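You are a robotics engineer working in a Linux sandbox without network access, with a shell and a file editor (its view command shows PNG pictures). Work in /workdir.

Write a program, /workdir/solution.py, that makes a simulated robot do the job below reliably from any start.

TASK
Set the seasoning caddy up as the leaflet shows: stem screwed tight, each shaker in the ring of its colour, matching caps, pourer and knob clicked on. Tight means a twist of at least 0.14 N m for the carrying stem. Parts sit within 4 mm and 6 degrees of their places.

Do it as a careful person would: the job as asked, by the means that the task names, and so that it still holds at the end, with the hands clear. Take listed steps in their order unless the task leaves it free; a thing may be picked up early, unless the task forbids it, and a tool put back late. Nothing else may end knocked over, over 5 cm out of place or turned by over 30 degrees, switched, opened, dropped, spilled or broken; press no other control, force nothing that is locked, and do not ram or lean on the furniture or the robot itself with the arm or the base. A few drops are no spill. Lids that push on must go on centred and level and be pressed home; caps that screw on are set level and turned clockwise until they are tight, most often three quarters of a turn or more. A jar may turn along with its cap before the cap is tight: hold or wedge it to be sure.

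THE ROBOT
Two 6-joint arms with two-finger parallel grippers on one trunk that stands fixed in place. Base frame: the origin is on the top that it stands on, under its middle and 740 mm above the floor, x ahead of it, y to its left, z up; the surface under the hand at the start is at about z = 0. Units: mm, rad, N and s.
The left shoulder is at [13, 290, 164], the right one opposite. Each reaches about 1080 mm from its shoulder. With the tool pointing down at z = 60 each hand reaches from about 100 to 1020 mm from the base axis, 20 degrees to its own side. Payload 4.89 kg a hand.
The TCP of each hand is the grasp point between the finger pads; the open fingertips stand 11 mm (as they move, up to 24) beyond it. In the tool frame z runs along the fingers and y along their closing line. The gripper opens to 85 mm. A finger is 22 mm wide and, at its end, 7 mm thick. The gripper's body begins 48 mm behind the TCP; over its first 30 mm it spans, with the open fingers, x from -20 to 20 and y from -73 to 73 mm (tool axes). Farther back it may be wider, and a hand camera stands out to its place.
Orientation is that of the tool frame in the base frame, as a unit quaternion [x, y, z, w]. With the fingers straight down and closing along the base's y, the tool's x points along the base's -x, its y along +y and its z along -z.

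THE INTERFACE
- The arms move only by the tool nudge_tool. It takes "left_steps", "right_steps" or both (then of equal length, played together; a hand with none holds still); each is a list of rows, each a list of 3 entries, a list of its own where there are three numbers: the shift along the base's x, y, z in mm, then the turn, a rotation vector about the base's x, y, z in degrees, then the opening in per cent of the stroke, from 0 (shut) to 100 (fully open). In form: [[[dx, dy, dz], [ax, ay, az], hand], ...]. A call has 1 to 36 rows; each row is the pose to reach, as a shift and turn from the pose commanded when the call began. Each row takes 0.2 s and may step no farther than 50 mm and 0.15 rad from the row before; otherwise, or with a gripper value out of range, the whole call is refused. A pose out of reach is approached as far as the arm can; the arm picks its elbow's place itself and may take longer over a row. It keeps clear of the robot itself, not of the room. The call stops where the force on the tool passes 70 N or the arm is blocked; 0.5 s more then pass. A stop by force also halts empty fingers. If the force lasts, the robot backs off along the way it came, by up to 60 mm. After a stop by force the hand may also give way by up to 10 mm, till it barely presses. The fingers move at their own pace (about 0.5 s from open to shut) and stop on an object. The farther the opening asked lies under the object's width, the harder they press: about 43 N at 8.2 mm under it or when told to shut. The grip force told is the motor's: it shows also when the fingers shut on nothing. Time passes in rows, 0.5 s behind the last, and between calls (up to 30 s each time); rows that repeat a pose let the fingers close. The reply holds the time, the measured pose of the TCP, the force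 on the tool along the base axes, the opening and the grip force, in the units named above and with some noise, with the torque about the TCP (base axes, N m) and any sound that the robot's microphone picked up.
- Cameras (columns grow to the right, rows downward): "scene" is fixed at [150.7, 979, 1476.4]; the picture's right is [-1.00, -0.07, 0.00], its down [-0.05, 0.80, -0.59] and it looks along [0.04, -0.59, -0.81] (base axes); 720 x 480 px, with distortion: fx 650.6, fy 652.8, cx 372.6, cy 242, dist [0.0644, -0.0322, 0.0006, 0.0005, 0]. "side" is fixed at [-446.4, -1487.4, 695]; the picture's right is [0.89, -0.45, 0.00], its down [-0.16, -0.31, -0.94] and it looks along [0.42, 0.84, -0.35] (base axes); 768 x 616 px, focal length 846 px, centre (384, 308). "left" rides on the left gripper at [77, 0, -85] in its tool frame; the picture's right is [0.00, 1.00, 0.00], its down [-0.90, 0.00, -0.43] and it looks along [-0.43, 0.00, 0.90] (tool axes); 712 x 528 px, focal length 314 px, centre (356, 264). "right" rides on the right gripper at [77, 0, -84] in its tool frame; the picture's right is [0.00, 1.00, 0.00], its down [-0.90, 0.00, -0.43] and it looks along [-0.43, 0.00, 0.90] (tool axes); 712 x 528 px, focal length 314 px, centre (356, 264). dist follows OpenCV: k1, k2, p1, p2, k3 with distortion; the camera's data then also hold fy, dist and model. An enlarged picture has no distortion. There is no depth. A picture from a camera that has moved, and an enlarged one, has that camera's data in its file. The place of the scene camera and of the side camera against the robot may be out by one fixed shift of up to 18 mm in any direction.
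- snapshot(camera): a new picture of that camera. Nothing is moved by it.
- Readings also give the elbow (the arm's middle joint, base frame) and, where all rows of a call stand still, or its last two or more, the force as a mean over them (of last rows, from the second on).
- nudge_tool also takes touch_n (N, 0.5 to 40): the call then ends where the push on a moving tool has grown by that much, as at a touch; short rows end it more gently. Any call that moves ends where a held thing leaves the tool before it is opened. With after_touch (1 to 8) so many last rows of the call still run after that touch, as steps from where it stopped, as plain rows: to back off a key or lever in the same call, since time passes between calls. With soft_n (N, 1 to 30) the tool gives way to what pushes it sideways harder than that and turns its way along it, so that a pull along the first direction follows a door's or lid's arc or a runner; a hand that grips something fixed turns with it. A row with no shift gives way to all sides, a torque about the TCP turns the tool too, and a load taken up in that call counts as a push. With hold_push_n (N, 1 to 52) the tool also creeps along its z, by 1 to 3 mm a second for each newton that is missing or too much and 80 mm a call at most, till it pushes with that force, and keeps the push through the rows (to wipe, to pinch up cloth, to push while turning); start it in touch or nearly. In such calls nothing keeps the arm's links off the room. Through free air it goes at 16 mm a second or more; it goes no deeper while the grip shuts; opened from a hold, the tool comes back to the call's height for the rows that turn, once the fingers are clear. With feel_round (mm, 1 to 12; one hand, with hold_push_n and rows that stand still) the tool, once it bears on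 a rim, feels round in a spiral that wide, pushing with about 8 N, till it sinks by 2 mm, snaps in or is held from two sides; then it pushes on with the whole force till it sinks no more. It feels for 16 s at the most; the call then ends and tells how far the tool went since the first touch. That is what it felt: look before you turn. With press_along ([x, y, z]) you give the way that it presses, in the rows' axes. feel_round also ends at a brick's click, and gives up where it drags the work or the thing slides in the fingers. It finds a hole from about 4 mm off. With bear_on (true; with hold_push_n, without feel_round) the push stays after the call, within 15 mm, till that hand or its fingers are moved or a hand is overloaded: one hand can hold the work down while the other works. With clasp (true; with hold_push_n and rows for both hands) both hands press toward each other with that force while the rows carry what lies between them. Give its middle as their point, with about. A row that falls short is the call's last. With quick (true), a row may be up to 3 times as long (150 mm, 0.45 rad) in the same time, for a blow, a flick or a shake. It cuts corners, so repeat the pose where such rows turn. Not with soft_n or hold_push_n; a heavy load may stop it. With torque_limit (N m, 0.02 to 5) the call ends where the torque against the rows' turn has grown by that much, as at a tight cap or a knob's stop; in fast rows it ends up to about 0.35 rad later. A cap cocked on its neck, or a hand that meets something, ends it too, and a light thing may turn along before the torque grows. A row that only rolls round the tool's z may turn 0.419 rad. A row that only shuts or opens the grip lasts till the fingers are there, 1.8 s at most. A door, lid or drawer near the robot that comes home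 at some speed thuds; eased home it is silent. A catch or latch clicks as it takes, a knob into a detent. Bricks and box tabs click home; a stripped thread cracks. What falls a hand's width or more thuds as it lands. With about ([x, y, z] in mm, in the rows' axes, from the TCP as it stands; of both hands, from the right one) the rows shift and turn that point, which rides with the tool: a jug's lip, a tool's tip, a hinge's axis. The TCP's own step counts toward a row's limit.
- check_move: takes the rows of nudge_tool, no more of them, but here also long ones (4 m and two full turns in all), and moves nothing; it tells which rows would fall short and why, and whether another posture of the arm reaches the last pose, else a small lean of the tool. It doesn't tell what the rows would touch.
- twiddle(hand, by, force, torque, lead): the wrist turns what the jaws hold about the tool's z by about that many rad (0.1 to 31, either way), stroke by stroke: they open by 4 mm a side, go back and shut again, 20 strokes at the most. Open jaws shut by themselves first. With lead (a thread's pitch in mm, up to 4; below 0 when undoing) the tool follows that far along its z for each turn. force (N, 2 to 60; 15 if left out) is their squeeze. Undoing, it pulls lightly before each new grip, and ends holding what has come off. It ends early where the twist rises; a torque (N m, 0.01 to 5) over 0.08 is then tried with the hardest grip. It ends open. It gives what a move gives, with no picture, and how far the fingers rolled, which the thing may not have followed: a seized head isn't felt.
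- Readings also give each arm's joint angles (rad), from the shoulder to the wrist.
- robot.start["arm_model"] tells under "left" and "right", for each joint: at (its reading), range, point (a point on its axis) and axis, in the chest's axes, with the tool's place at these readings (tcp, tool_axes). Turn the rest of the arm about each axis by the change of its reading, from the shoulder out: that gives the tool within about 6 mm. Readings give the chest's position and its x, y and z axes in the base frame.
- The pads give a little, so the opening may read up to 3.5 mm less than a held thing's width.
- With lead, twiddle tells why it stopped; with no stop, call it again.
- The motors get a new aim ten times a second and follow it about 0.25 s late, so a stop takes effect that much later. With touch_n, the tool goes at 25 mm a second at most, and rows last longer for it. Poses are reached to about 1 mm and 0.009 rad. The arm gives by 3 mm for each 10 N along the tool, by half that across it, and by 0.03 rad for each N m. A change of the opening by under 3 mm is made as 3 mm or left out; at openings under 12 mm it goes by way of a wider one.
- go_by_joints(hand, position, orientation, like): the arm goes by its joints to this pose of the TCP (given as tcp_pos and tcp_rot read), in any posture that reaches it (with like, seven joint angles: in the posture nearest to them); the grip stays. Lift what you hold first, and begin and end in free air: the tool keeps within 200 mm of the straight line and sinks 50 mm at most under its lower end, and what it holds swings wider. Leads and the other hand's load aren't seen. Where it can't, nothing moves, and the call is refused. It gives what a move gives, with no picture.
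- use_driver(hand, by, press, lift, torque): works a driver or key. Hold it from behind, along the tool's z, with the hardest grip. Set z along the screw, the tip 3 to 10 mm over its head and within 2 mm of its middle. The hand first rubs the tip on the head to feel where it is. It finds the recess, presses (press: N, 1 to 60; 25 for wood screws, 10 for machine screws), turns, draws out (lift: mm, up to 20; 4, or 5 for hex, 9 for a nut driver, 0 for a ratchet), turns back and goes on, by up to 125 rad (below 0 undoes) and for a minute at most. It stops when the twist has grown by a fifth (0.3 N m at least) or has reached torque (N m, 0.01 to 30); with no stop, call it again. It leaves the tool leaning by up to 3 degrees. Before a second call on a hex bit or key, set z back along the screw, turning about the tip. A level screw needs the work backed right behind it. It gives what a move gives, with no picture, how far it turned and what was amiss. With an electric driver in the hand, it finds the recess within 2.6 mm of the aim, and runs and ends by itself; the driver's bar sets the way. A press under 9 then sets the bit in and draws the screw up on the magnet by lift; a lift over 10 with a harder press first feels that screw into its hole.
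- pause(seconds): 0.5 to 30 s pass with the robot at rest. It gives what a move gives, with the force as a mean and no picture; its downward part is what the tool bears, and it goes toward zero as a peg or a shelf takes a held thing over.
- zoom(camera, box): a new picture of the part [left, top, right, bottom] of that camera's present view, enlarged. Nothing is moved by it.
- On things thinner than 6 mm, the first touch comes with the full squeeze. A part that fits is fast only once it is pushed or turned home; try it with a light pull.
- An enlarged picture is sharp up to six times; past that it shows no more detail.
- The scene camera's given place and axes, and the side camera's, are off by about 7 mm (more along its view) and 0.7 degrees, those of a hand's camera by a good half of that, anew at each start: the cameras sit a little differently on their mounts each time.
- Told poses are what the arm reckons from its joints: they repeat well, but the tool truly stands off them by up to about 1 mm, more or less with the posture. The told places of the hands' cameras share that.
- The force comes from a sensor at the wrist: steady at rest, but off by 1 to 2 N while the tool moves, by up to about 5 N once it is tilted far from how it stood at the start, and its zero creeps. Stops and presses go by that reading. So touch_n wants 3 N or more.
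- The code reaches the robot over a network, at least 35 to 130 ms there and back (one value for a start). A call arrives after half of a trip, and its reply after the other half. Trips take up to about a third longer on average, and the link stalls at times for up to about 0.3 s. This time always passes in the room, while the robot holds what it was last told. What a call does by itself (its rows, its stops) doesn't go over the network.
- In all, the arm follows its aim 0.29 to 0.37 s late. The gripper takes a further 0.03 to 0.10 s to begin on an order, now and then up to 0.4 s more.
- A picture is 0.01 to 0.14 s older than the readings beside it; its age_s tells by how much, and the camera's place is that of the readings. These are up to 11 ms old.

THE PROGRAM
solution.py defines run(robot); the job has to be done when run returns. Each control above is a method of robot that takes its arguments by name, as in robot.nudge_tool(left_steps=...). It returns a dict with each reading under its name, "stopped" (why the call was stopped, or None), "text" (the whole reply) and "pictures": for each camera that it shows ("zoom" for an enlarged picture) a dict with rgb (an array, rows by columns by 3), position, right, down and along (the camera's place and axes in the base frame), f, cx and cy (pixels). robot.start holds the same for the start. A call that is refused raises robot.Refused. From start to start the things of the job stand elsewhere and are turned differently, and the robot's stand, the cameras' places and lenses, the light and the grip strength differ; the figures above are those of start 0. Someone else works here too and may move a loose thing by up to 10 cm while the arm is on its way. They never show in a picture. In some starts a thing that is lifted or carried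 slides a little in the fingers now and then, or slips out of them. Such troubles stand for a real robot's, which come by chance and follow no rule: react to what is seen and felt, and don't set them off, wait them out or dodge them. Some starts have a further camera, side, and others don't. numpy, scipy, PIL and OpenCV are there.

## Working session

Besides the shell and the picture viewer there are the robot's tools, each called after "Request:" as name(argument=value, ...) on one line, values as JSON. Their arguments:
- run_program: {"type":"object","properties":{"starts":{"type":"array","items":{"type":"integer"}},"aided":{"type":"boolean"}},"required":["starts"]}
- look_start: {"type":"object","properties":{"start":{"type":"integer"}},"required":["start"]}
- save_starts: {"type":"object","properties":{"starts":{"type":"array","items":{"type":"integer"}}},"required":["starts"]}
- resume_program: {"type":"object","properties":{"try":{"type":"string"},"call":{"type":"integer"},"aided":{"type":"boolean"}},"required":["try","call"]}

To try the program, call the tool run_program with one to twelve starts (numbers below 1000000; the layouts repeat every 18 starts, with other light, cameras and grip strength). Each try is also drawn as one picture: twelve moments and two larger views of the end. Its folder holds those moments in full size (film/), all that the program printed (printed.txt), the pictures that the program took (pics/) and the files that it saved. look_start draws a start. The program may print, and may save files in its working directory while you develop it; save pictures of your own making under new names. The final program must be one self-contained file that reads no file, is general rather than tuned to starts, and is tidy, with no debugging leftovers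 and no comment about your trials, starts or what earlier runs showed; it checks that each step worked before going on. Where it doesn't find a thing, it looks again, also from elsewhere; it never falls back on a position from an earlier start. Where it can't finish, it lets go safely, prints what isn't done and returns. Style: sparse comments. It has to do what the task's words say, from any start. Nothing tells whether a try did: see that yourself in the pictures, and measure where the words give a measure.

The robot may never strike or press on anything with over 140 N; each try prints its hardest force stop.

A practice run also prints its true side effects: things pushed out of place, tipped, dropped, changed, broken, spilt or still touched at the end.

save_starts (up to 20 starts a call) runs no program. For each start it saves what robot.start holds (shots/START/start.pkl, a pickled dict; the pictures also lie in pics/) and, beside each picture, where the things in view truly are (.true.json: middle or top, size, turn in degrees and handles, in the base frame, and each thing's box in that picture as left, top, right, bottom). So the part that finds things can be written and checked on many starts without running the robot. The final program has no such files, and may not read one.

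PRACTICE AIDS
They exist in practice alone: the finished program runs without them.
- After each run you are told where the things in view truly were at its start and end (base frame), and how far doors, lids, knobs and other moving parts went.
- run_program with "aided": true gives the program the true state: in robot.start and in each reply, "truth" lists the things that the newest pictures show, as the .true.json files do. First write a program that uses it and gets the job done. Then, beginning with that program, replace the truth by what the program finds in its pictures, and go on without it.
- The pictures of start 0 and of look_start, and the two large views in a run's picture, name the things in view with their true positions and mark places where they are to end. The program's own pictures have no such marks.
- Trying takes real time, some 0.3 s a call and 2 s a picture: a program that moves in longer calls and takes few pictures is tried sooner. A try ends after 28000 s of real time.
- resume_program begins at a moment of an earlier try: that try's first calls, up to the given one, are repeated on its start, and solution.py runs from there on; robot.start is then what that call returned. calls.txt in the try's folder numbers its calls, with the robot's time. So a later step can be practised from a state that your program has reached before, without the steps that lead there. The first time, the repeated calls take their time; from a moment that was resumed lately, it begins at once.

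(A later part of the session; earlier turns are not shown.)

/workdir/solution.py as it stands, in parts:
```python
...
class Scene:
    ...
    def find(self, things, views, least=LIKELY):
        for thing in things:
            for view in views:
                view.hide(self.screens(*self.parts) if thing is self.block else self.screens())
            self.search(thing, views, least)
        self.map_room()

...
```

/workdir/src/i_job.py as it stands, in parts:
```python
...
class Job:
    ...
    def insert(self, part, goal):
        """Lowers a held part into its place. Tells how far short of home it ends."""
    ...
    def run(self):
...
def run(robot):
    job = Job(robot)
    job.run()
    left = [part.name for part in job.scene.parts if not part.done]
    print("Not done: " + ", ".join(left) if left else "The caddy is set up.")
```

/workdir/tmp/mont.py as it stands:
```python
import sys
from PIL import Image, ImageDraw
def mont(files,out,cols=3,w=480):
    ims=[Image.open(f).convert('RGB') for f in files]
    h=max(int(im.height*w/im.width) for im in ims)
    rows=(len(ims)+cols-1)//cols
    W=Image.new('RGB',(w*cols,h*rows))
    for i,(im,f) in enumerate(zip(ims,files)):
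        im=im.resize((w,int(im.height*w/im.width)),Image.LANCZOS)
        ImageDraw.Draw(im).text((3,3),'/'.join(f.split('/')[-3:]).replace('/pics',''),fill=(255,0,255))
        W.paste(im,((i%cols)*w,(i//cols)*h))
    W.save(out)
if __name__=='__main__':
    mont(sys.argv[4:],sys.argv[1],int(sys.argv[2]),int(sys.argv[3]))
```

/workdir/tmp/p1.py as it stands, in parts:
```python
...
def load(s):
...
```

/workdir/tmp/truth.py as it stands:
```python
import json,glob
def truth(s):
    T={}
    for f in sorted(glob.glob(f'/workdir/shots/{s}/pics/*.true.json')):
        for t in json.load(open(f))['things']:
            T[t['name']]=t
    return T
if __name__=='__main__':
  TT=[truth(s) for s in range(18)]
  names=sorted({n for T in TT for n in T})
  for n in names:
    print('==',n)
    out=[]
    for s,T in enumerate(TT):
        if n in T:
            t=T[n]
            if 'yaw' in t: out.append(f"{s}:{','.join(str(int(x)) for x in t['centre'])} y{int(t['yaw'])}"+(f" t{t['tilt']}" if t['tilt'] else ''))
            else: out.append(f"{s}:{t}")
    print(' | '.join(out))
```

Request:
run_program(starts=[199,200,202,203,204,206,207,208,209,210,212,214])

```text
start 199: the program ran to its end; ended at 872 s after 442 calls; force stops 0; side effects: none; picture: runs/020_start199/film.png
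truly, at the start (base frame, mm): caddy block middle [282.0, -94.0, 22.0], turned -98.0 degrees; paprika shaker middle [317.0, 138.0, 45.0], turned -89.0 degrees; pepper shaker middle [333.0, 395.0, 37.0], turned -73.0 degrees; garlic shaker middle [293.0, 224.0, 45.0], turned -6.0 degrees; salt shaker middle [134.0, 142.0, 22.0], turned 92.0 degrees; oil cruet middle [423.0, 172.0, 63.0], turned 32.0 degrees; measuring scoop middle [227.0, 366.0, 20.0], turned -52.0 degrees; red cap middle [274.0, -441.0, 16.0], turned 8.0 degrees; black cap middle [110.0, -259.0, 8.0], turned -163.0 degrees; yellow cap middle [551.0, -353.0, 8.0], turned 148.0 degrees; blue cap middle [340.0, -382.0, 16.0], turned 93.0 degrees; oil pourer middle [249.0, -312.0, 19.0], turned -55.0 degrees; carrying stem middle [423.0, -320.0, 70.0], turned -90.0 degrees; wooden knob middle [429.0, -180.0, 17.0], turned -19.0 degrees; caddy leaflet middle [647.0, -45.0, 133.0], turned -88.0 degrees; shaker board middle [315.0, 218.0, 4.0], turned -89.0 degrees
truly, at the end (base frame, mm): caddy block middle [282.0, -94.0, 22.0], turned -98.0 degrees; paprika shaker middle [339.0, 16.0, 49.0], turned -156.0 degrees; pepper shaker middle [329.0, -52.0, 49.0], turned -81.0 degrees; garlic shaker middle [272.0, 25.0, 49.0], turned -29.0 degrees; salt shaker middle [261.0, -42.0, 49.0], turned -99.0 degrees; oil cruet middle [297.0, -195.0, 67.0], turned -8.0 degrees; measuring scoop middle [230.0, -161.0, 28.0], turned -98.0 degrees; red cap middle [339.0, 16.0, 83.0], turned 90.0 degrees; black cap middle [329.0, -52.0, 83.0], turned -156.0 degrees; yellow cap middle [272.0, 25.0, 83.0], turned -160.0 degrees; blue cap middle [261.0, -42.0, 83.0], turned 130.0 degrees; oil pourer middle [297.0,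 -195.0, 133.0], turned 142.0 degrees; carrying stem middle [300.0, -108.0, 94.0], turned -50.0 degrees; wooden knob middle [300.0, -108.0, 161.0], turned 2.0 degrees; cap board middle [353.0, -400.0, 13.0], turned -90.0 degrees; caddy leaflet middle [647.0, -45.0, 133.0], turned -88.0 degrees
The caddy is set up.

start 200: the program ran to its end; ended at 1060 s after 549 calls; force stops 0; side effects: none; picture: runs/020_start200/film.png
truly, at the start (base frame, mm): caddy block middle [278.0, 6.0, 22.0], turned -148.0 degrees; paprika shaker middle [321.0, 237.0, 45.0], turned -97.0 degrees; pepper shaker middle [431.0, 329.0, 45.0], turned 108.0 degrees; garlic shaker middle [326.0, 317.0, 45.0], turned -97.0 degrees; salt shaker middle [242.0, 252.0, 45.0], turned -97.0 degrees; oil cruet middle [522.0, 233.0, 24.0], turned 87.0 degrees; measuring scoop middle [361.0, 429.0, 24.0], turned -16.0 degrees; red cap middle [204.0, -289.0, 8.0], turned 145.0 degrees; black cap middle [450.0, -290.0, 16.0], turned 121.0 degrees; yellow cap middle [315.0, -361.0, 16.0], turned -15.0 degrees; blue cap middle [352.0, -267.0, 16.0], turned -18.0 degrees; oil pourer middle [198.0, -225.0, 11.0], turned -102.0 degrees; carrying stem middle [423.0, -220.0, 70.0], turned -90.0 degrees; wooden knob middle [528.0, -316.0, 17.0], turned 37.0 degrees; caddy leaflet middle [611.0, -16.0, 133.0], turned -95.0 degrees; teal t-shirt middle [613.0, 508.0, 11.0], its own corners (two of the hem, then the upper outer ends) [[567.0, 665.0, 9.0], [659.0, 665.0, 10.0], [713.0, 563.0, 10.0], [512.0, 563.0, 10.0]], the middle of its top edge [613.0, 691.0, 2.0], 28% lying open
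truly, at the end (base frame, mm): caddy block middle [278.0, 5.0, 22.0], turned -148.0 degrees; paprika shaker middle [398.0, 33.0, 49.0], turned -68.0 degrees; pepper shaker middle [340.0, -3.0, 49.0], turned 72.0 degrees; garlic shaker middle [361.0, 92.0, 49.0], turned -80.0 degrees; salt shaker middle [304.0, 55.0, 49.0], turned -170.0 degrees; oil cruet middle [211.0, -72.0, 67.0], turned -93.0 degrees; measuring scoop middle [192.0, 0.0, 28.0], turned -147.0 degrees; red cap middle [398.0, 33.0, 83.0], turned 177.0 degrees; black cap middle [340.0, -3.0, 83.0], turned 134.0 degrees; yellow cap middle [361.0, 92.0, 83.0], turned 47.0 degrees; blue cap middle [304.0, 55.0, 83.0], turned -16.0 degrees; oil pourer middle [211.0, -72.0, 133.0], turned -103.0 degrees; carrying stem middle [279.0, -18.0, 94.0], turned -54.0 degrees; wooden knob middle [279.0, -18.0, 161.0], turned 84.0 degrees; shaker board middle [331.0, 316.0, 4.0], turned -97.0 degrees; caddy leaflet middle [611.0, -16.0, 133.0], turned -95.0 degrees
The caddy is set up.

start 202: the program ran to its end; ended at 851 s after 435 calls; force stops 0; side effects: none; picture: runs/020_start202/film.png
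truly, at the start (base frame, mm): caddy block middle [266.0, 11.0, 22.0], turned -77.0 degrees; paprika shaker middle [348.0, 238.0, 45.0], turned -71.0 degrees; pepper shaker middle [250.0, 512.0, 22.0], turned 1.0 degrees; garlic shaker middle [318.0, 325.0, 45.0], turned -90.0 degrees; salt shaker middle [217.0, 265.0, 45.0], turned 47.0 degrees; oil cruet middle [439.0, 248.0, 63.0], turned 154.0 degrees; measuring scoop middle [391.0, 509.0, 16.0], turned 14.0 degrees; red cap middle [224.0, -316.0, 14.0], turned -116.0 degrees; black cap middle [65.0, -199.0, 8.0], turned 40.0 degrees; yellow cap middle [473.0, -105.0, 8.0], turned -165.0 degrees; blue cap middle [367.0, -302.0, 16.0], turned 1.0 degrees; oil pourer middle [288.0, -392.0, 18.0], turned 56.0 degrees; carrying stem middle [423.0, -220.0, 70.0], turned -90.0 degrees; wooden knob middle [352.0, -202.0, 25.0], turned -117.0 degrees; caddy leaflet middle [638.0, 25.0, 133.0], turned -88.0 degrees; teal t-shirt middle [613.0, 508.0, 11.0], its own corners (two of the hem, then the upper outer ends) [[567.0, 665.0, 9.0], [659.0, 665.0, 10.0], [713.0, 563.0, 10.0], [512.0, 563.0, 10.0]], the middle of its top edge [613.0, 691.0, 2.0], 28% lying open
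truly, at the end (base frame, mm): caddy block middle [266.0, 11.0, 22.0], turned -77.0 degrees; paprika shaker middle [279.0, 133.0, 49.0], turned -88.0 degrees; pepper shaker middle [295.0, 67.0, 49.0], turned 163.0 degrees; garlic shaker middle [213.0, 117.0, 49.0], turned -134.0 degrees; salt shaker middle [228.0, 51.0, 49.0], turned 31.0 degrees; oil cruet middle [317.0, -78.0, 67.0], turned 107.0 degrees; measuring scoop middle [242.0, -72.0, 28.0], turned -77.0 degrees; red cap middle [279.0, 133.0, 83.0], turned -73.0 degrees; black cap middle [295.0, 67.0, 83.0], turned 37.0 degrees; yellow cap middle [213.0, 117.0, 83.0], turned -122.0 degrees; blue cap middle [228.0, 51.0, 83.0], turned 90.0 degrees; oil pourer middle [317.0, -78.0, 133.0], turned -46.0 degrees; carrying stem middle [288.0, 4.0, 94.0], turned -60.0 degrees; wooden knob middle [288.0, 4.0, 161.0], turned -89.0 degrees; cap board middle [353.0, -300.0, 13.0], turned -90.0 degrees; caddy leaflet middle [638.0, 25.0, 133.0], turned -88.0 degrees
The caddy is set up.

start 203: the program ran to its end; ended at 827 s after 437 calls; force stops 0; side effects: none; picture: runs/020_start203/film.png
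truly, at the start (base frame, mm): caddy block middle [266.0, -24.0, 22.0], turned -89.0 degrees; paprika shaker middle [47.0, 188.0, 37.0], turned 171.0 degrees; pepper shaker middle [85.0, 305.0, 22.0], turned 92.0 degrees; garlic shaker middle [261.0, 283.0, 45.0], turned -86.0 degrees; salt shaker middle [191.0, 203.0, 45.0], turned -86.0 degrees; oil cruet middle [423.0, 39.0, 55.0], turned -28.0 degrees; measuring scoop middle [373.0, 357.0, 24.0], turned 90.0 degrees; red cap middle [219.0, -405.0, 16.0], turned -8.0 degrees; black cap middle [130.0, -255.0, 8.0], turned 76.0 degrees; yellow cap middle [234.0, -277.0, 16.0], turned -17.0 degrees; blue cap middle [320.0, -306.0, 16.0], turned -65.0 degrees; oil pourer middle [443.0, -170.0, 10.0], turned 50.0 degrees; carrying stem middle [380.0, -242.0, 70.0], turned -86.0 degrees; wooden knob middle [414.0, -298.0, 25.0], turned -95.0 degrees; caddy leaflet middle [591.0, -64.0, 133.0], turned -87.0 degrees; cap board middle [316.0, -327.0, 13.0], turned -86.0 degrees
truly, at the end (base frame, mm): caddy block middle [266.0, -24.0, 22.0], turned -89.0 degrees; paprika shaker middle [305.0, 92.0, 49.0], turned -159.0 degrees; pepper shaker middle [307.0, 25.0, 49.0], turned 35.0 degrees; garlic shaker middle [237.0, 92.0, 49.0], turned -131.0 degrees; salt shaker middle [238.0, 23.0, 49.0], turned -100.0 degrees; oil cruet middle [298.0, -121.0, 67.0], turned -42.0 degrees; measuring scoop middle [226.0, -100.0, 28.0], turned -89.0 degrees; red cap middle [305.0, 92.0, 83.0], turned 22.0 degrees; black cap middle [307.0, 25.0, 83.0], turned 92.0 degrees; yellow cap middle [237.0, 92.0, 83.0], turned 28.0 degrees; blue cap middle [238.0, 23.0, 83.0], turned -4.0 degrees; oil pourer middle [298.0, -121.0, 133.0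], turned 15.0 degrees; carrying stem middle [287.0, -36.0, 94.0], turned -50.0 degrees; wooden knob middle [287.0, -36.0, 161.0], turned -48.0 degrees; caddy leaflet middle [591.0, -64.0, 133.0], turned -87.0 degrees; shaker board middle [266.0, 283.0, 4.0], turned -86.0 degrees
The caddy is set up.

start 204: the program ran to its end; ended at 1113 s after 567 calls; force stops 0; side effects: none; picture: runs/020_start204/film.png
truly, at the start (base frame, mm): caddy block middle [299.0, -27.0, 22.0], turned -13.0 degrees; paprika shaker middle [295.0, 250.0, 45.0], turned -85.0 degrees; pepper shaker middle [453.0, 143.0, 37.0], turned -101.0 degrees; garlic shaker middle [284.0, 330.0, 45.0], turned -85.0 degrees; salt shaker middle [180.0, 240.0, 45.0], turned 0.0 degrees; oil cruet middle [390.0, 351.0, 63.0], turned -73.0 degrees; measuring scoop middle [187.0, 360.0, 24.0], turned 102.0 degrees; red cap middle [299.0, -314.0, 16.0], turned -86.0 degrees; black cap middle [198.0, -265.0, 8.0], turned 100.0 degrees; yellow cap middle [291.0, -387.0, 16.0], turned -104.0 degrees; blue cap middle [367.0, -271.0, 16.0], turned 29.0 degrees; oil pourer middle [463.0, -334.0, 19.0], turned 35.0 degrees; carrying stem middle [446.0, -202.0, 70.0], turned -86.0 degrees; wooden knob middle [134.0, -180.0, 17.0], turned -136.0 degrees; caddy leaflet middle [641.0, -18.0, 133.0], turned -88.0 degrees; cap board middle [382.0, -287.0, 13.0], turned -86.0 degrees
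truly, at the end (base frame, mm): caddy block middle [299.0, -27.0, 22.0], turned -14.0 degrees; paprika shaker middle [196.0, 39.0, 49.0], turned -134.0 degrees; pepper shaker middle [261.0, 24.0, 49.0], turned -130.0 degrees; garlic shaker middle [178.0, -27.0, 49.0], turned -129.0 degrees; salt shaker middle [246.0, -43.0, 49.0], turned 1.0 degrees; oil cruet middle [401.0, -22.0, 67.0], turned -115.0 degrees; measuring scoop middle [362.0, -85.0, 28.0], turned -14.0 degrees; red cap middle [196.0, 39.0, 83.0], turned -25.0 degrees; black cap middle [261.0, 24.0, 83.0], turned 131.0 degrees; yellow cap middle [178.0, -27.0, 83.0], turned -27.0 degrees; blue cap middle [246.0, -43.0, 83.0], turned 81.0 degrees; oil pourer middle [401.0, -22.0, 133.0], turned -43.0 degrees; carrying stem middle [315.0, -10.0, 94.0], turned -49.0 degrees; wooden knob middle [315.0, -10.0, 161.0], turned -135.0 degrees; cap board middle [382.0, -287.0, 13.0], turned -86.0 degrees; caddy leaflet middle [641.0, -18.0, 133.0], turned -88.0 degrees
The caddy is set up.

start 206: the program ran to its end; ended at 852 s after 447 calls; force stops 0; side effects: none; picture: runs/020_start206/film.png
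truly, at the start (base frame, mm): caddy block middle [280.0, 13.0, 22.0], turned -42.0 degrees; paprika shaker middle [353.0, 247.0, 45.0], turned -7.0 degrees; pepper shaker middle [378.0, 521.0, 37.0], turned -152.0 degrees; garlic shaker middle [318.0, 325.0, 45.0], turned -90.0 degrees; salt shaker middle [141.0, 238.0, 22.0], turned -84.0 degrees; oil cruet middle [485.0, 280.0, 55.0], turned -69.0 degrees; measuring scoop middle [183.0, 355.0, 21.0], turned -142.0 degrees; red cap middle [204.0, -314.0, 8.0], turned 26.0 degrees; black cap middle [272.0, -256.0, 16.0], turned -90.0 degrees; yellow cap middle [136.0, -208.0, 8.0], turned 122.0 degrees; blue cap middle [358.0, -284.0, 16.0], turned 103.0 degrees; oil pourer middle [496.0, -250.0, 10.0], turned 0.0 degrees; carrying stem middle [423.0, -220.0, 70.0], turned -90.0 degrees; wooden knob middle [529.0, -407.0, 17.0], turned -90.0 degrees; teal t-shirt middle [613.0, 508.0, 11.0], its own corners (two of the hem, then the upper outer ends) [[567.0, 665.0, 9.0], [659.0, 665.0, 10.0], [713.0, 563.0, 10.0], [512.0, 563.0, 10.0]], the middle of its top edge [613.0, 691.0, 2.0], 28% lying open; caddy leaflet middle [632.0, 64.0, 133.0], turned -90.0 degrees
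truly, at the end (base frame, mm): caddy block middle [280.0, 13.0, 22.0], turned -42.0 degrees; paprika shaker middle [222.0, 120.0, 49.0], turned -35.0 degrees; pepper shaker middle [271.0, 75.0, 49.0], turned 1.0 degrees; garlic shaker middle [176.0, 70.0, 49.0], turned -146.0 degrees; salt shaker middle [226.0, 25.0, 49.0], turned 170.0 degrees; oil cruet middle [372.0, -31.0, 67.0], turned -112.0 degrees; measuring scoop middle [307.0, -68.0, 28.0], turned -41.0 degrees; red cap middle [222.0, 120.0, 83.0], turned 89.0 degrees; black cap middle [271.0, 75.0, 83.0], turned -59.0 degrees; yellow cap middle [176.0, 70.0, 83.0], turned 139.0 degrees; blue cap middle [226.0, 25.0, 83.0], turned -166.0 degrees; oil pourer middle [372.0, -31.0, 133.0], turned 109.0 degrees; carrying stem middle [302.0, 20.0, 94.0], turned -51.0 degrees; wooden knob middle [302.0, 20.0, 161.0], turned -28.0 degrees; cap board middle [347.0, -296.0, 13.0], turned -91.0 degrees; caddy leaflet middle [632.0, 64.0, 133.0], turned -90.0 degrees
The caddy is set up.

start 207: the program ran to its end; ended at 890 s after 440 calls; force stops 0; side effects: none; picture: runs/020_start207/film.png
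truly, at the start (base frame, mm): caddy block middle [262.0, -7.0, 22.0], turned -39.0 degrees; paprika shaker middle [314.0, 236.0, 45.0], turned -96.0 degrees; pepper shaker middle [481.0, 90.0, 37.0], turned 115.0 degrees; garlic shaker middle [318.0, 316.0, 45.0], turned -96.0 degrees; salt shaker middle [204.0, 250.0, 45.0], turned 43.0 degrees; oil cruet middle [589.0, 285.0, 55.0], turned 89.0 degrees; measuring scoop middle [364.0, 416.0, 21.0], turned 94.0 degrees; red cap middle [234.0, -316.0, 16.0], turned -171.0 degrees; black cap middle [491.0, -237.0, 12.0], turned -156.0 degrees; yellow cap middle [634.0, -319.0, 8.0], turned 46.0 degrees; blue cap middle [371.0, -308.0, 16.0], turned 78.0 degrees; oil pourer middle [479.0, -110.0, 11.0], turned -9.0 degrees; carrying stem middle [423.0, -220.0, 70.0], turned -90.0 degrees; wooden knob middle [177.0, -228.0, 17.0], turned 112.0 degrees; caddy leaflet middle [646.0, 2.0, 133.0], turned -86.0 degrees; shaker board middle [323.0, 316.0, 4.0], turned -96.0 degrees
truly, at the end (base frame, mm): caddy block middle [262.0, -7.0, 22.0], turned -39.0 degrees; paprika shaker middle [197.0, 98.0, 49.0], turned -135.0 degrees; pepper shaker middle [249.0, 55.0, 49.0], turned -14.0 degrees; garlic shaker middle [153.0, 44.0, 49.0], turned -151.0 degrees; salt shaker middle [208.0, 1.0, 49.0], turned -11.0 degrees; oil cruet middle [358.0, -45.0, 67.0], turned 50.0 degrees; measuring scoop middle [294.0, -87.0, 28.0], turned -39.0 degrees; red cap middle [197.0, 98.0, 83.0], turned -105.0 degrees; black cap middle [249.0, 55.0, 83.0], turned -107.0 degrees; yellow cap middle [153.0, 44.0, 83.0], turned 111.0 degrees; blue cap middle [208.0, 1.0, 83.0], turned 99.0 degrees; oil pourer middle [358.0, -45.0, 133.0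], turned -114.0 degrees; carrying stem middle [284.0, 1.0, 94.0], turned -51.0 degrees; wooden knob middle [284.0, 1.0, 161.0], turned 134.0 degrees; cap board middle [353.0, -300.0, 13.0], turned -90.0 degrees; caddy leaflet middle [646.0, 2.0, 133.0], turned -86.0 degrees
The caddy is set up.

start 208: the program ran to its end; ended at 893 s after 443 calls; force stops 0; side effects: none; picture: runs/020_start208/film.png
truly, at the start (base frame, mm): caddy block middle [280.0, -71.0, 22.0], turned 174.0 degrees; paprika shaker middle [293.0, 147.0, 45.0], turned -169.0 degrees; pepper shaker middle [131.0, 297.0, 22.0], turned -89.0 degrees; garlic shaker middle [318.0, 225.0, 45.0], turned -90.0 degrees; salt shaker middle [69.0, 138.0, 37.0], turned -119.0 degrees; oil cruet middle [431.0, 288.0, 63.0], turned 93.0 degrees; measuring scoop middle [347.0, 443.0, 16.0], turned 24.0 degrees; red cap middle [235.0, -462.0, 16.0], turned -86.0 degrees; black cap middle [85.0, -242.0, 8.0], turned 45.0 degrees; yellow cap middle [359.0, -473.0, 16.0], turned -178.0 degrees; blue cap middle [333.0, -370.0, 16.0], turned -90.0 degrees; oil pourer middle [379.0, -313.0, 19.0], turned 51.0 degrees; carrying stem middle [423.0, -320.0, 70.0], turned -90.0 degrees; wooden knob middle [548.0, -337.0, 17.0], turned -46.0 degrees; caddy leaflet middle [653.0, -43.0, 133.0], turned -87.0 degrees; teal t-shirt middle [613.0, 408.0, 11.0], its own corners (two of the hem, then the upper outer ends) [[567.0, 565.0, 9.0], [659.0, 566.0, 10.0], [713.0, 463.0, 10.0], [512.0, 463.0, 10.0]], the middle of its top edge [612.0, 591.0, 2.0], 28% lying open
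truly, at the end (base frame, mm): caddy block middle [280.0, -71.0, 22.0], turned 173.0 degrees; paprika shaker middle [390.0, -125.0, 49.0], turned 169.0 degrees; pepper shaker middle [324.0, -118.0, 49.0], turned 129.0 degrees; garlic shaker middle [398.0, -57.0, 49.0], turned -112.0 degrees; salt shaker middle [331.0, -49.0, 49.0], turned -66.0 degrees; oil cruet middle [179.0, -89.0, 67.0], turned 25.0 degrees; measuring scoop middle [210.0, -20.0, 28.0], turned 173.0 degrees; red cap middle [390.0, -125.0, 83.0], turned -18.0 degrees; black cap middle [324.0, -118.0, 83.0], turned 52.0 degrees; yellow cap middle [398.0, -57.0, 83.0], turned -110.0 degrees; blue cap middle [331.0, -49.0, 83.0], turned -37.0 degrees; oil pourer middle [179.0, -89.0, 133.0], turned 159.0 degrees; carrying stem middle [265.0, -90.0, 94.0], turned -49.0 degrees; wooden knob middle [265.0, -90.0, 161.0], turned -7.0 degrees; shaker board middle [323.0, 225.0, 4.0], turned -90.0 degrees; caddy leaflet middle [653.0, -43.0, 133.0], turned -87.0 degrees
The caddy is set up.

start 209: the program ran to its end; ended at 905 s after 462 calls; force stops 0; side effects: none; picture: runs/020_start209/film.png
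truly, at the start (base frame, mm): caddy block middle [240.0, -24.0, 22.0], turned -79.0 degrees; paprika shaker middle [229.0, 197.0, 45.0], turned -135.0 degrees; pepper shaker middle [288.0, 443.0, 37.0], turned 138.0 degrees; garlic shaker middle [268.0, 275.0, 45.0], turned -90.0 degrees; salt shaker middle [86.0, 211.0, 22.0], turned 99.0 degrees; oil cruet middle [390.0, 86.0, 55.0], turned 7.0 degrees; measuring scoop middle [172.0, 366.0, 21.0], turned 93.0 degrees; red cap middle [189.0, -381.0, 16.0], turned 154.0 degrees; black cap middle [430.0, -106.0, 8.0], turned 110.0 degrees; yellow cap middle [549.0, -337.0, 8.0], turned 74.0 degrees; blue cap middle [283.0, -320.0, 16.0], turned -90.0 degrees; oil pourer middle [243.0, -229.0, 19.0], turned 15.0 degrees; carrying stem middle [373.0, -270.0, 70.0], turned -90.0 degrees; wooden knob middle [58.0, -241.0, 17.0], turned -170.0 degrees; caddy leaflet middle [589.0, 8.0, 133.0], turned -95.0 degrees; shaker board middle [273.0, 275.0, 4.0], turned -90.0 degrees
truly, at the end (base frame, mm): caddy block middle [240.0, -24.0, 22.0], turned -79.0 degrees; paprika shaker middle [257.0, 97.0, 49.0], turned -154.0 degrees; pepper shaker middle [271.0, 30.0, 49.0], turned 103.0 degrees; garlic shaker middle [191.0, 85.0, 49.0], turned -141.0 degrees; salt shaker middle [203.0, 18.0, 49.0], turned 37.0 degrees; oil cruet middle [288.0, -116.0, 67.0], turned -12.0 degrees; measuring scoop middle [213.0, -106.0, 28.0], turned -79.0 degrees; red cap middle [257.0, 97.0, 83.0], turned -149.0 degrees; black cap middle [271.0, 30.0, 83.0], turned 106.0 degrees; yellow cap middle [191.0, 85.0, 83.0], turned 145.0 degrees; blue cap middle [203.0, 18.0, 83.0], turned -32.0 degrees; oil pourer middle [288.0, -116.0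, 133.0], turned -109.0 degrees; carrying stem middle [262.0, -32.0, 94.0], turned -45.0 degrees; wooden knob middle [262.0, -32.0, 161.0], turned -174.0 degrees; caddy leaflet middle [589.0, 8.0, 133.0], turned -95.0 degrees; shaker board middle [273.0, 275.0, 4.0], turned -90.0 degrees
The caddy is set up.

start 210: the program ran to its end; ended at 1216 s after 583 calls; force stops 0; side effects: none; picture: runs/020_start210/film.png
truly, at the start (base frame, mm): caddy block middle [297.0, -92.0, 22.0], turned -98.0 degrees; paprika shaker middle [338.0, 137.0, 45.0], turned -88.0 degrees; pepper shaker middle [331.0, 335.0, 45.0], turned -92.0 degrees; garlic shaker middle [331.0, 217.0, 45.0], turned -88.0 degrees; salt shaker middle [152.0, 91.0, 22.0], turned 96.0 degrees; oil cruet middle [125.0, 269.0, 23.0], turned -94.0 degrees; measuring scoop middle [252.0, 411.0, 16.0], turned -25.0 degrees; red cap middle [204.0, -418.0, 8.0], turned -6.0 degrees; black cap middle [448.0, -441.0, 16.0], turned -68.0 degrees; yellow cap middle [96.0, -255.0, 8.0], turned 29.0 degrees; blue cap middle [366.0, -391.0, 16.0], turned 8.0 degrees; oil pourer middle [442.0, -192.0, 11.0], turned -116.0 degrees; carrying stem middle [423.0, -320.0, 70.0], turned -90.0 degrees; wooden knob middle [251.0, -487.0, 25.0], turned 125.0 degrees; caddy leaflet middle [621.0, -53.0, 133.0], turned -84.0 degrees; cap board middle [353.0, -400.0, 13.0], turned -90.0 degrees
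truly, at the end (base frame, mm): caddy block middle [297.0, -92.0, 22.0], turned -98.0 degrees; paprika shaker middle [353.0, 17.0, 49.0], turned -95.0 degrees; pepper shaker middle [345.0, -50.0, 49.0], turned 67.0 degrees; garlic shaker middle [285.0, 27.0, 49.0], turned -111.0 degrees; salt shaker middle [277.0, -40.0, 49.0], turned -153.0 degrees; oil cruet middle [315.0, -192.0, 67.0], turned -110.0 degrees; measuring scoop middle [246.0, -161.0, 28.0], turned -97.0 degrees; red cap middle [353.0, 17.0, 83.0], turned 31.0 degrees; black cap middle [345.0, -50.0, 83.0], turned -61.0 degrees; yellow cap middle [285.0, 27.0, 83.0], turned 52.0 degrees; blue cap middle [277.0, -40.0, 83.0], turned 74.0 degrees; oil pourer middle [315.0, -192.0, 133.0], turned -134.0 degrees; carrying stem middle [316.0, -107.0, 94.0], turned -48.0 degrees; wooden knob middle [316.0, -107.0, 161.0], turned -152.0 degrees; caddy leaflet middle [621.0, -53.0, 133.0], turned -84.0 degrees; cap board middle [350.0, -399.0, 13.0], turned -91.0 degrees
The caddy is set up.

start 212: the program ran to its end; ended at 914 s after 464 calls; force stops 0; side effects: none; picture: runs/020_start212/film.png
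truly, at the start (base frame, mm): caddy block middle [278.0, -14.0, 22.0], turned 19.0 degrees; paprika shaker middle [143.0, 192.0, 37.0], turned -39.0 degrees; pepper shaker middle [421.0, 393.0, 45.0], turned -166.0 degrees; garlic shaker middle [333.0, 282.0, 45.0], turned -87.0 degrees; salt shaker middle [323.0, 209.0, 45.0], turned 128.0 degrees; oil cruet middle [533.0, 111.0, 24.0], turned -176.0 degrees; measuring scoop middle [301.0, 395.0, 20.0], turned -92.0 degrees; red cap middle [229.0, -378.0, 15.0], turned 48.0 degrees; black cap middle [541.0, -302.0, 8.0], turned 177.0 degrees; yellow cap middle [270.0, -266.0, 16.0], turned -105.0 degrees; blue cap middle [358.0, -340.0, 16.0], turned 116.0 degrees; oil pourer middle [303.0, -418.0, 19.0], turned 56.0 degrees; carrying stem middle [423.0, -270.0, 70.0], turned -90.0 degrees; wooden knob middle [575.0, -377.0, 17.0], turned -131.0 degrees; caddy leaflet middle [636.0, -1.0, 133.0], turned -97.0 degrees; shaker board middle [338.0, 283.0, 4.0], turned -87.0 degrees
truly, at the end (base frame, mm): caddy block middle [277.0, -14.0, 22.0], turned 19.0 degrees; paprika shaker middle [155.0, -13.0, 49.0], turned -66.0 degrees; pepper shaker middle [219.0, 9.0, 49.0], turned 168.0 degrees; garlic shaker middle [177.0, -78.0, 49.0], turned -180.0 degrees; salt shaker middle [242.0, -55.0, 49.0], turned 102.0 degrees; oil cruet middle [360.0, 47.0, 67.0], turned -153.0 degrees; measuring scoop middle [362.0, -30.0, 28.0], turned 19.0 degrees; red cap middle [155.0, -13.0, 83.0], turned 80.0 degrees; black cap middle [219.0, 9.0, 83.0], turned -179.0 degrees; yellow cap middle [177.0, -78.0, 83.0], turned -56.0 degrees; blue cap middle [242.0, -55.0, 83.0], turned 180.0 degrees; oil pourer middle [360.0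, 47.0, 133.0], turned -178.0 degrees; carrying stem middle [282.0, 9.0, 94.0], turned -39.0 degrees; wooden knob middle [282.0, 9.0, 161.0], turned -67.0 degrees; cap board middle [353.0, -350.0, 13.0], turned -90.0 degrees; shaker board middle [338.0, 283.0, 4.0], turned -87.0 degrees
The caddy is set up.

start 214: the program ran to its end; ended at 1011 s after 516 calls; force stops 0; side effects: none; picture: runs/020_start214/film.png
truly, at the start (base frame, mm): caddy block middle [302.0, -67.0, 22.0], turned -89.0 degrees; paprika shaker middle [329.0, 156.0, 45.0], turned -85.0 degrees; pepper shaker middle [219.0, 299.0, 45.0], turned 108.0 degrees; garlic shaker middle [317.0, 235.0, 45.0], turned -85.0 degrees; salt shaker middle [213.0, 155.0, 45.0], turned -9.0 degrees; oil cruet middle [400.0, 176.0, 63.0], turned -108.0 degrees; measuring scoop middle [341.0, 435.0, 16.0], turned -24.0 degrees; red cap middle [191.0, -403.0, 8.0], turned -35.0 degrees; black cap middle [143.0, -266.0, 8.0], turned -70.0 degrees; yellow cap middle [376.0, -486.0, 16.0], turned 79.0 degrees; blue cap middle [395.0, -381.0, 16.0], turned -11.0 degrees; oil pourer middle [176.0, -505.0, 10.0], turned 29.0 degrees; carrying stem middle [423.0, -320.0, 70.0], turned -90.0 degrees; wooden knob middle [553.0, -415.0, 17.0], turned 87.0 degrees; teal t-shirt middle [613.0, 408.0, 11.0], its own corners (two of the hem, then the upper outer ends) [[567.0, 565.0, 9.0], [659.0, 566.0, 10.0], [713.0, 463.0, 10.0], [512.0, 463.0, 10.0]], the middle of its top edge [612.0, 591.0, 2.0], 28% lying open; towel middle [404.0, -631.0, 21.0], its own corners [[264.0, -612.0, 1.0], [398.0, -694.0, 3.0], [503.0, -547.0, 1.0], [388.0, -687.0, 21.0]], 20% lying open
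truly, at the end (base frame, mm): caddy block middle [302.0, -67.0, 22.0], turned -89.0 degrees; paprika shaker middle [340.0, 49.0, 49.0], turned -99.0 degrees; pepper shaker middle [342.0, -18.0, 49.0], turned 22.0 degrees; garlic shaker middle [273.0, 49.0, 49.0], turned -115.0 degrees; salt shaker middle [274.0, -19.0, 49.0], turned -56.0 degrees; oil cruet middle [333.0, -165.0, 67.0], turned -137.0 degrees; measuring scoop middle [261.0, -144.0, 28.0], turned -89.0 degrees; red cap middle [340.0, 49.0, 83.0], turned -1.0 degrees; black cap middle [342.0, -18.0, 83.0], turned -40.0 degrees; yellow cap middle [273.0, 49.0, 83.0], turned -51.0 degrees; blue cap middle [274.0, -19.0, 83.0], turned 49.0 degrees; oil pourer middle [333.0, -165.0, 133.0], turned -56.0 degrees; carrying stem middle [322.0, -79.0, 94.0], turned -42.0 degrees; wooden knob middle [322.0, -79.0, 161.0], turned 133.0 degrees; cap board middle [353.0, -400.0, 13.0], turned -90.0 degrees; caddy leaflet middle [619.0, -121.0, 133.0], turned -90.0 degrees
The caddy is set up.
```

```bash
cd /workdir; md5sum solution.py runs/020_start199/solution.py; ls runs/020_start210 runs/020_start210/film | head -30; cat runs/020_start210/printed.txt; for s in 199 200 202 203 204 206 207 208 209 210 212 214; do echo "$s pauses: $(grep pause runs/020_start$s/calls.txt | awk '{printf "%s ",$2}') twiddles: $(grep -c twiddle runs/020_start$s/calls.txt)"; done
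python3 - <<'EOF'
import numpy as np
# block x y yaw | red black yellow blue cruet scoop(x y yaw) stem
D={199:(282,-94,-98,339,16,329,-52,272,25,261,-42,297,-195,230,-161,-98,300,-108),
200:(278,5,-148,398,33,340,-3,361,92,304,55,211,-72,192,0,-147,279,-18),
202:(266,11,-77,279,133,295,67,213,117,228,51,317,-78,242,-72,-77,288,4),
203:(266,-24,-89,305,92,307,25,237,92,238,23,298,-121,226,-100,-89,287,-36),
204:(299,-27,-14,196,39,261,24,178,-27,246,-43,401,-22,362,-85,-14,315,-10),
206:(280,13,-42,222,120,271,75,176,70,226,25,372,-31,307,-68,-41,302,20),
207:(262,-7,-39,197,98,249,55,153,44,208,1,358,-45,294,-87,-39,284,1),
208:(280,-71,173,390,-125,324,-118,398,-57,331,-49,179,-89,210,-20,173,265,-90),
209:(240,-24,-79,257,97,271,30,191,85,203,18,288,-116,213,-106,-79,262,-32),
210:(297,-92,-98,353,17,345,-50,285,27,277,-40,315,-192,246,-161,-97,316,-107),
212:(277,-14,19,155,-13,219,9,177,-78,242,-55,360,47,362,-30,19,282,9),
214:(302,-67,-89,340,49,342,-18,273,49,274,-19,333,-165,261,-144,-89,322,-79)}
W=np.array([(-116,40),(-48,40),(-116,-28),(-48,-28),(98,30),(75,-42),(12,20)])
for s,d in D.items():
    a=np.radians(d[2]); R=np.array([[np.cos(a),-np.sin(a)],[np.sin(a),np.cos(a)]])
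    P=np.array(d[3:15]+d[16:]).reshape(-1,2)
    print(s,np.round(np.linalg.norm((P-d[:2])@R-W,axis=1),1),d[15]-d[2])
EOF
```

```text
95e94e40c7f4a15399941e40dbcbef12  solution.py
95e94e40c7f4a15399941e40dbcbef12  runs/020_start199/solution.py
runs/020_start210:
calls.txt
film
film.png
pics
printed.txt
solution.py

runs/020_start210/film:
00_0s.png
01_24s.png
02_54s.png
03_115s.png
04_234s.png
05_293s.png
06_366s.png
07_458s.png
08_568s.png
09_782s.png
10_972s.png
11_1216s.png
The caddy is set up.
199 pauses:  twiddles: 3
200 pauses: 345.7 435.4  twiddles: 3
202 pauses:  twiddles: 3
203 pauses:  twiddles: 3
204 pauses: 644.9 732.6 937.5 1055.4  twiddles: 3
206 pauses:  twiddles: 3
207 pauses:  twiddles: 3
208 pauses:  twiddles: 3
209 pauses:  twiddles: 3
210 pauses: 361.1 949.6  twiddles: 3
212 pauses: 850.5  twiddles: 3
214 pauses: 130.5 637.9  twiddles: 3
199 [1.4 0.7 1.6 0.6 1.1 1.4 0.7] 0
200 [0.6 0.5 1.9 0.8 0.4 0.9 0.7] 1
202 [0.1 0.9 0.8 0.5 0.4 0.5 0.3] 0
203 [1.2 1.9 1.1 1.  0.5 0.7 0.9] 0
204 [0.9 1.2 1.9 0.6 0.5 1.  0.7] 0
206 [1.5 0.2 1.  0.8 1.2 0.7 0.3] 1
207 [0.9 1.1 1.3 1.  1.  0.2 0.1] 0
208 [0.3 1.9 0.6 0.1 0.2 0.7 0.9] 0
209 [0.5 1.2 0.8 0.4 1.5 0.4 0.1] 0
210 [0.4 1.7 0.5 1.2 2.3 1.2 0.9] 1
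212 [1.2 0.9 0.6 1.7 0.7 0.8 0.2] 0
214 [0.7 0.9 1.1 1.  0.9 1.3 0.4] 0
```

View /workdir/runs/020_start210/film.png

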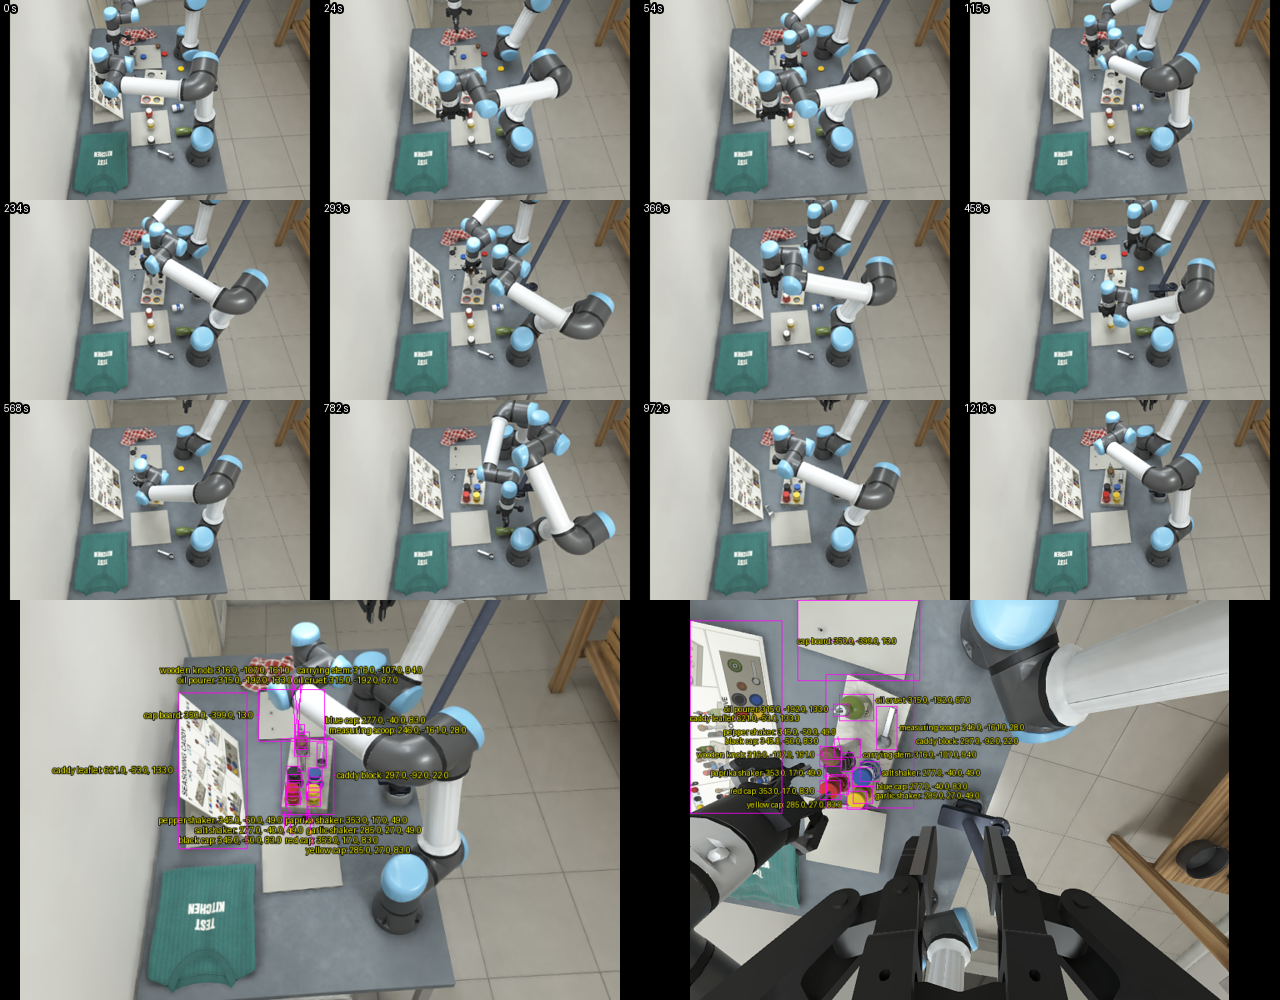

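```bash
cd /workdir && grep pause runs/020_start204/calls.txt; ls runs/020_start204/pics | grep -v json | awk -F_ '{printf "%s ",$1}' | tr ' ' '\n' | awk '$1>290' | tr '\n' ' '; echo; python3 - <<'EOF'
import json,glob
for s in (8,26,12,30):
    for f in glob.glob(f'shots/{s}/pics/*.true.json')+glob.glob(f'shots/{s}/*.true.json'):
        d=json.load(open(f)); L=d if isinstance(d,list) else d.get('things',d)
        for t in (L if isinstance(L,list) else []):
            if 'cap board' in str(t.get('name')): print(s,{k:v for k,v in t.items() if k in('middle','turn','turned','turn_deg')}); break
        else: continue
        break
EOF
```

```text
302 644.9 s pause
356 732.6 s pause
478 937.5 s pause
533 1055.4 s pause
292 301 303 312 324 327 329 341 342 344 345 348 350 359 361 368 379 382 384 397 398 400 401 404 405 408 409 412 414 419 423 424 427 432 442 444 446 453 456 458 466 469 472 481 483 495 507 511 513 525 526 528 529 533 536 538 548 550 554 555 558 568 570 581 582 584 585 588 590 599 601 608 610 613 
```

```bash
cd /workdir && python3 - <<'EOF'
import glob,os,subprocess
r='runs/020_start204'
calls=[l.split() for l in open(r+'/calls.txt') if l[0].isdigit()]
pics=sorted(glob.glob(r+'/pics/*zoom*.png')+glob.glob(r+'/pics/*zoom*.jpg'),key=lambda p:int(os.path.basename(p).split('_')[0]))
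z=[c for c in calls if c[-1]=='zoom']; print(len(z),len(pics))
P=[int(c[0]) for c in calls if c[-1]=='pause']; out=[]
for p in P:
    i=max(k for k,c in enumerate(z) if int(c[0])<p)
    print(p,[(z[k][0],z[k][1]) for k in (i-1,i,i+1)],[c[1] for c in calls if int(z[i][0])<int(c[0])<=p])
    out+=[pics[i-1],pics[i]]
subprocess.run(['python3','tmp/mont.py','tmp/m204.png','4','320',*out])
EOF
python3 - <<'EOF'
import sys; sys.path.insert(0,'/workdir/tmp')
from truth import truth
for s in (8,12):
    T=truth(s); print(s,[ (k,v) for k,v in (T.items() if isinstance(T,dict) else enumerate(T)) if 'cap board' in str(k)+str(v)][0].__str__()[:200])
EOF
```

```text
139 139
302 [('292', '624.8'), ('294', '626.8'), ('305', '652.0')] ['628.2', '629.4', '630.5', '633.4', '635.7', '637.6', '640.3', '644.9']
356 [('345', '712.3'), ('347', '714.3'), ('359', '737.5')] ['715.8', '716.9', '718.1', '721.1', '722.4', '724.4', '726.7', '728.1', '732.6']
478 [('469', '920.5'), ('471', '922.5'), ('482', '945.9')] ['924.1', '925.2', '926.4', '929.3', '931.4', '932.9', '937.5']
533 [('523', '1037.2'), ('525', '1039.2'), ('536', '1061.8')] ['1040.6', '1041.8', '1042.9', '1045.9', '1047.2', '1049.2', '1050.8', '1055.4']Traceback (most recent call last):
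  File "<stdin>", line 4, in <module>
IndexError: list index out of range
```

View /workdir/tmp/m204.png

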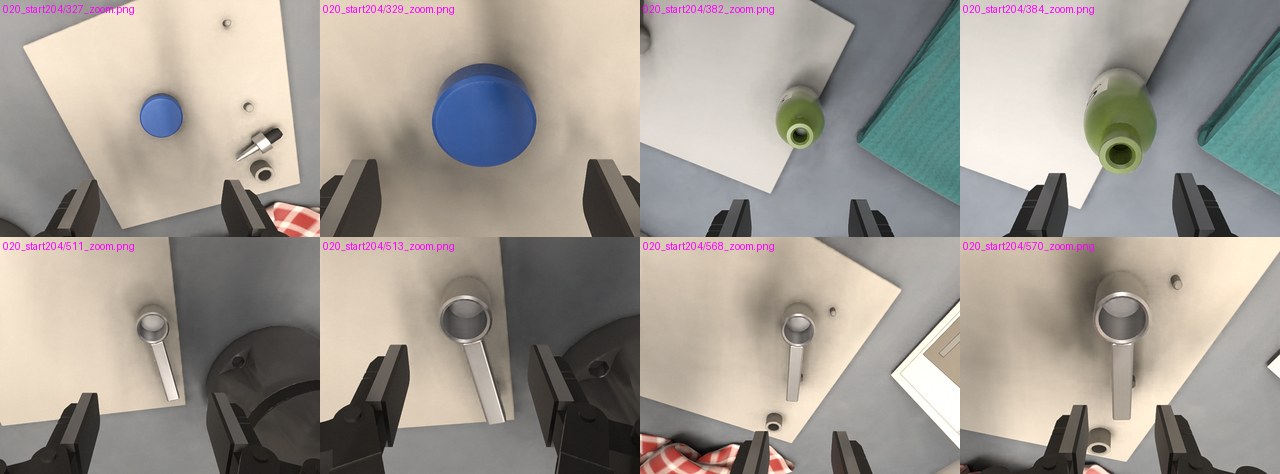

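```bash
cd /workdir && grep -l "cap board" shots/{8,26}/pics/*.true.json shots/{8,26}/*.true.json 2>/dev/null | head -2; python3 - <<'EOF'
import glob,re
for s in (8,26):
    for f in glob.glob(f'/workdir/shots/{s}/**/*.true.json',recursive=True):
        t=re.sub(r'\s+',' ',open(f).read()); i=t.find('cap board')
        if i>=0: print(s,t[i:i+110]); break
import sys; sys.path.insert(0,'/workdir/tmp')
from truth import truth
T=truth(8); print([str(k)[:30] for k in T][:20])
EOF
cmp solution.py bak/final020.py && echo same; tail -8 solution.py
```

```text
['caddy block', 'paprika shaker', 'pepper shaker', 'garlic shaker', 'salt shaker', 'oil cruet', 'measuring scoop', 'red cap', 'black cap', 'yellow cap', 'blue cap', 'oil pourer', 'carrying stem', 'wooden knob', 'teal t-shirt', 'caddy leaflet']
same
                break


def run(robot):
    job = Job(robot)
    job.run()
    left = [part.name for part in job.scene.parts if not part.done]
    print("Not done: " + ", ".join(left) if left else "The caddy is set up.")
```

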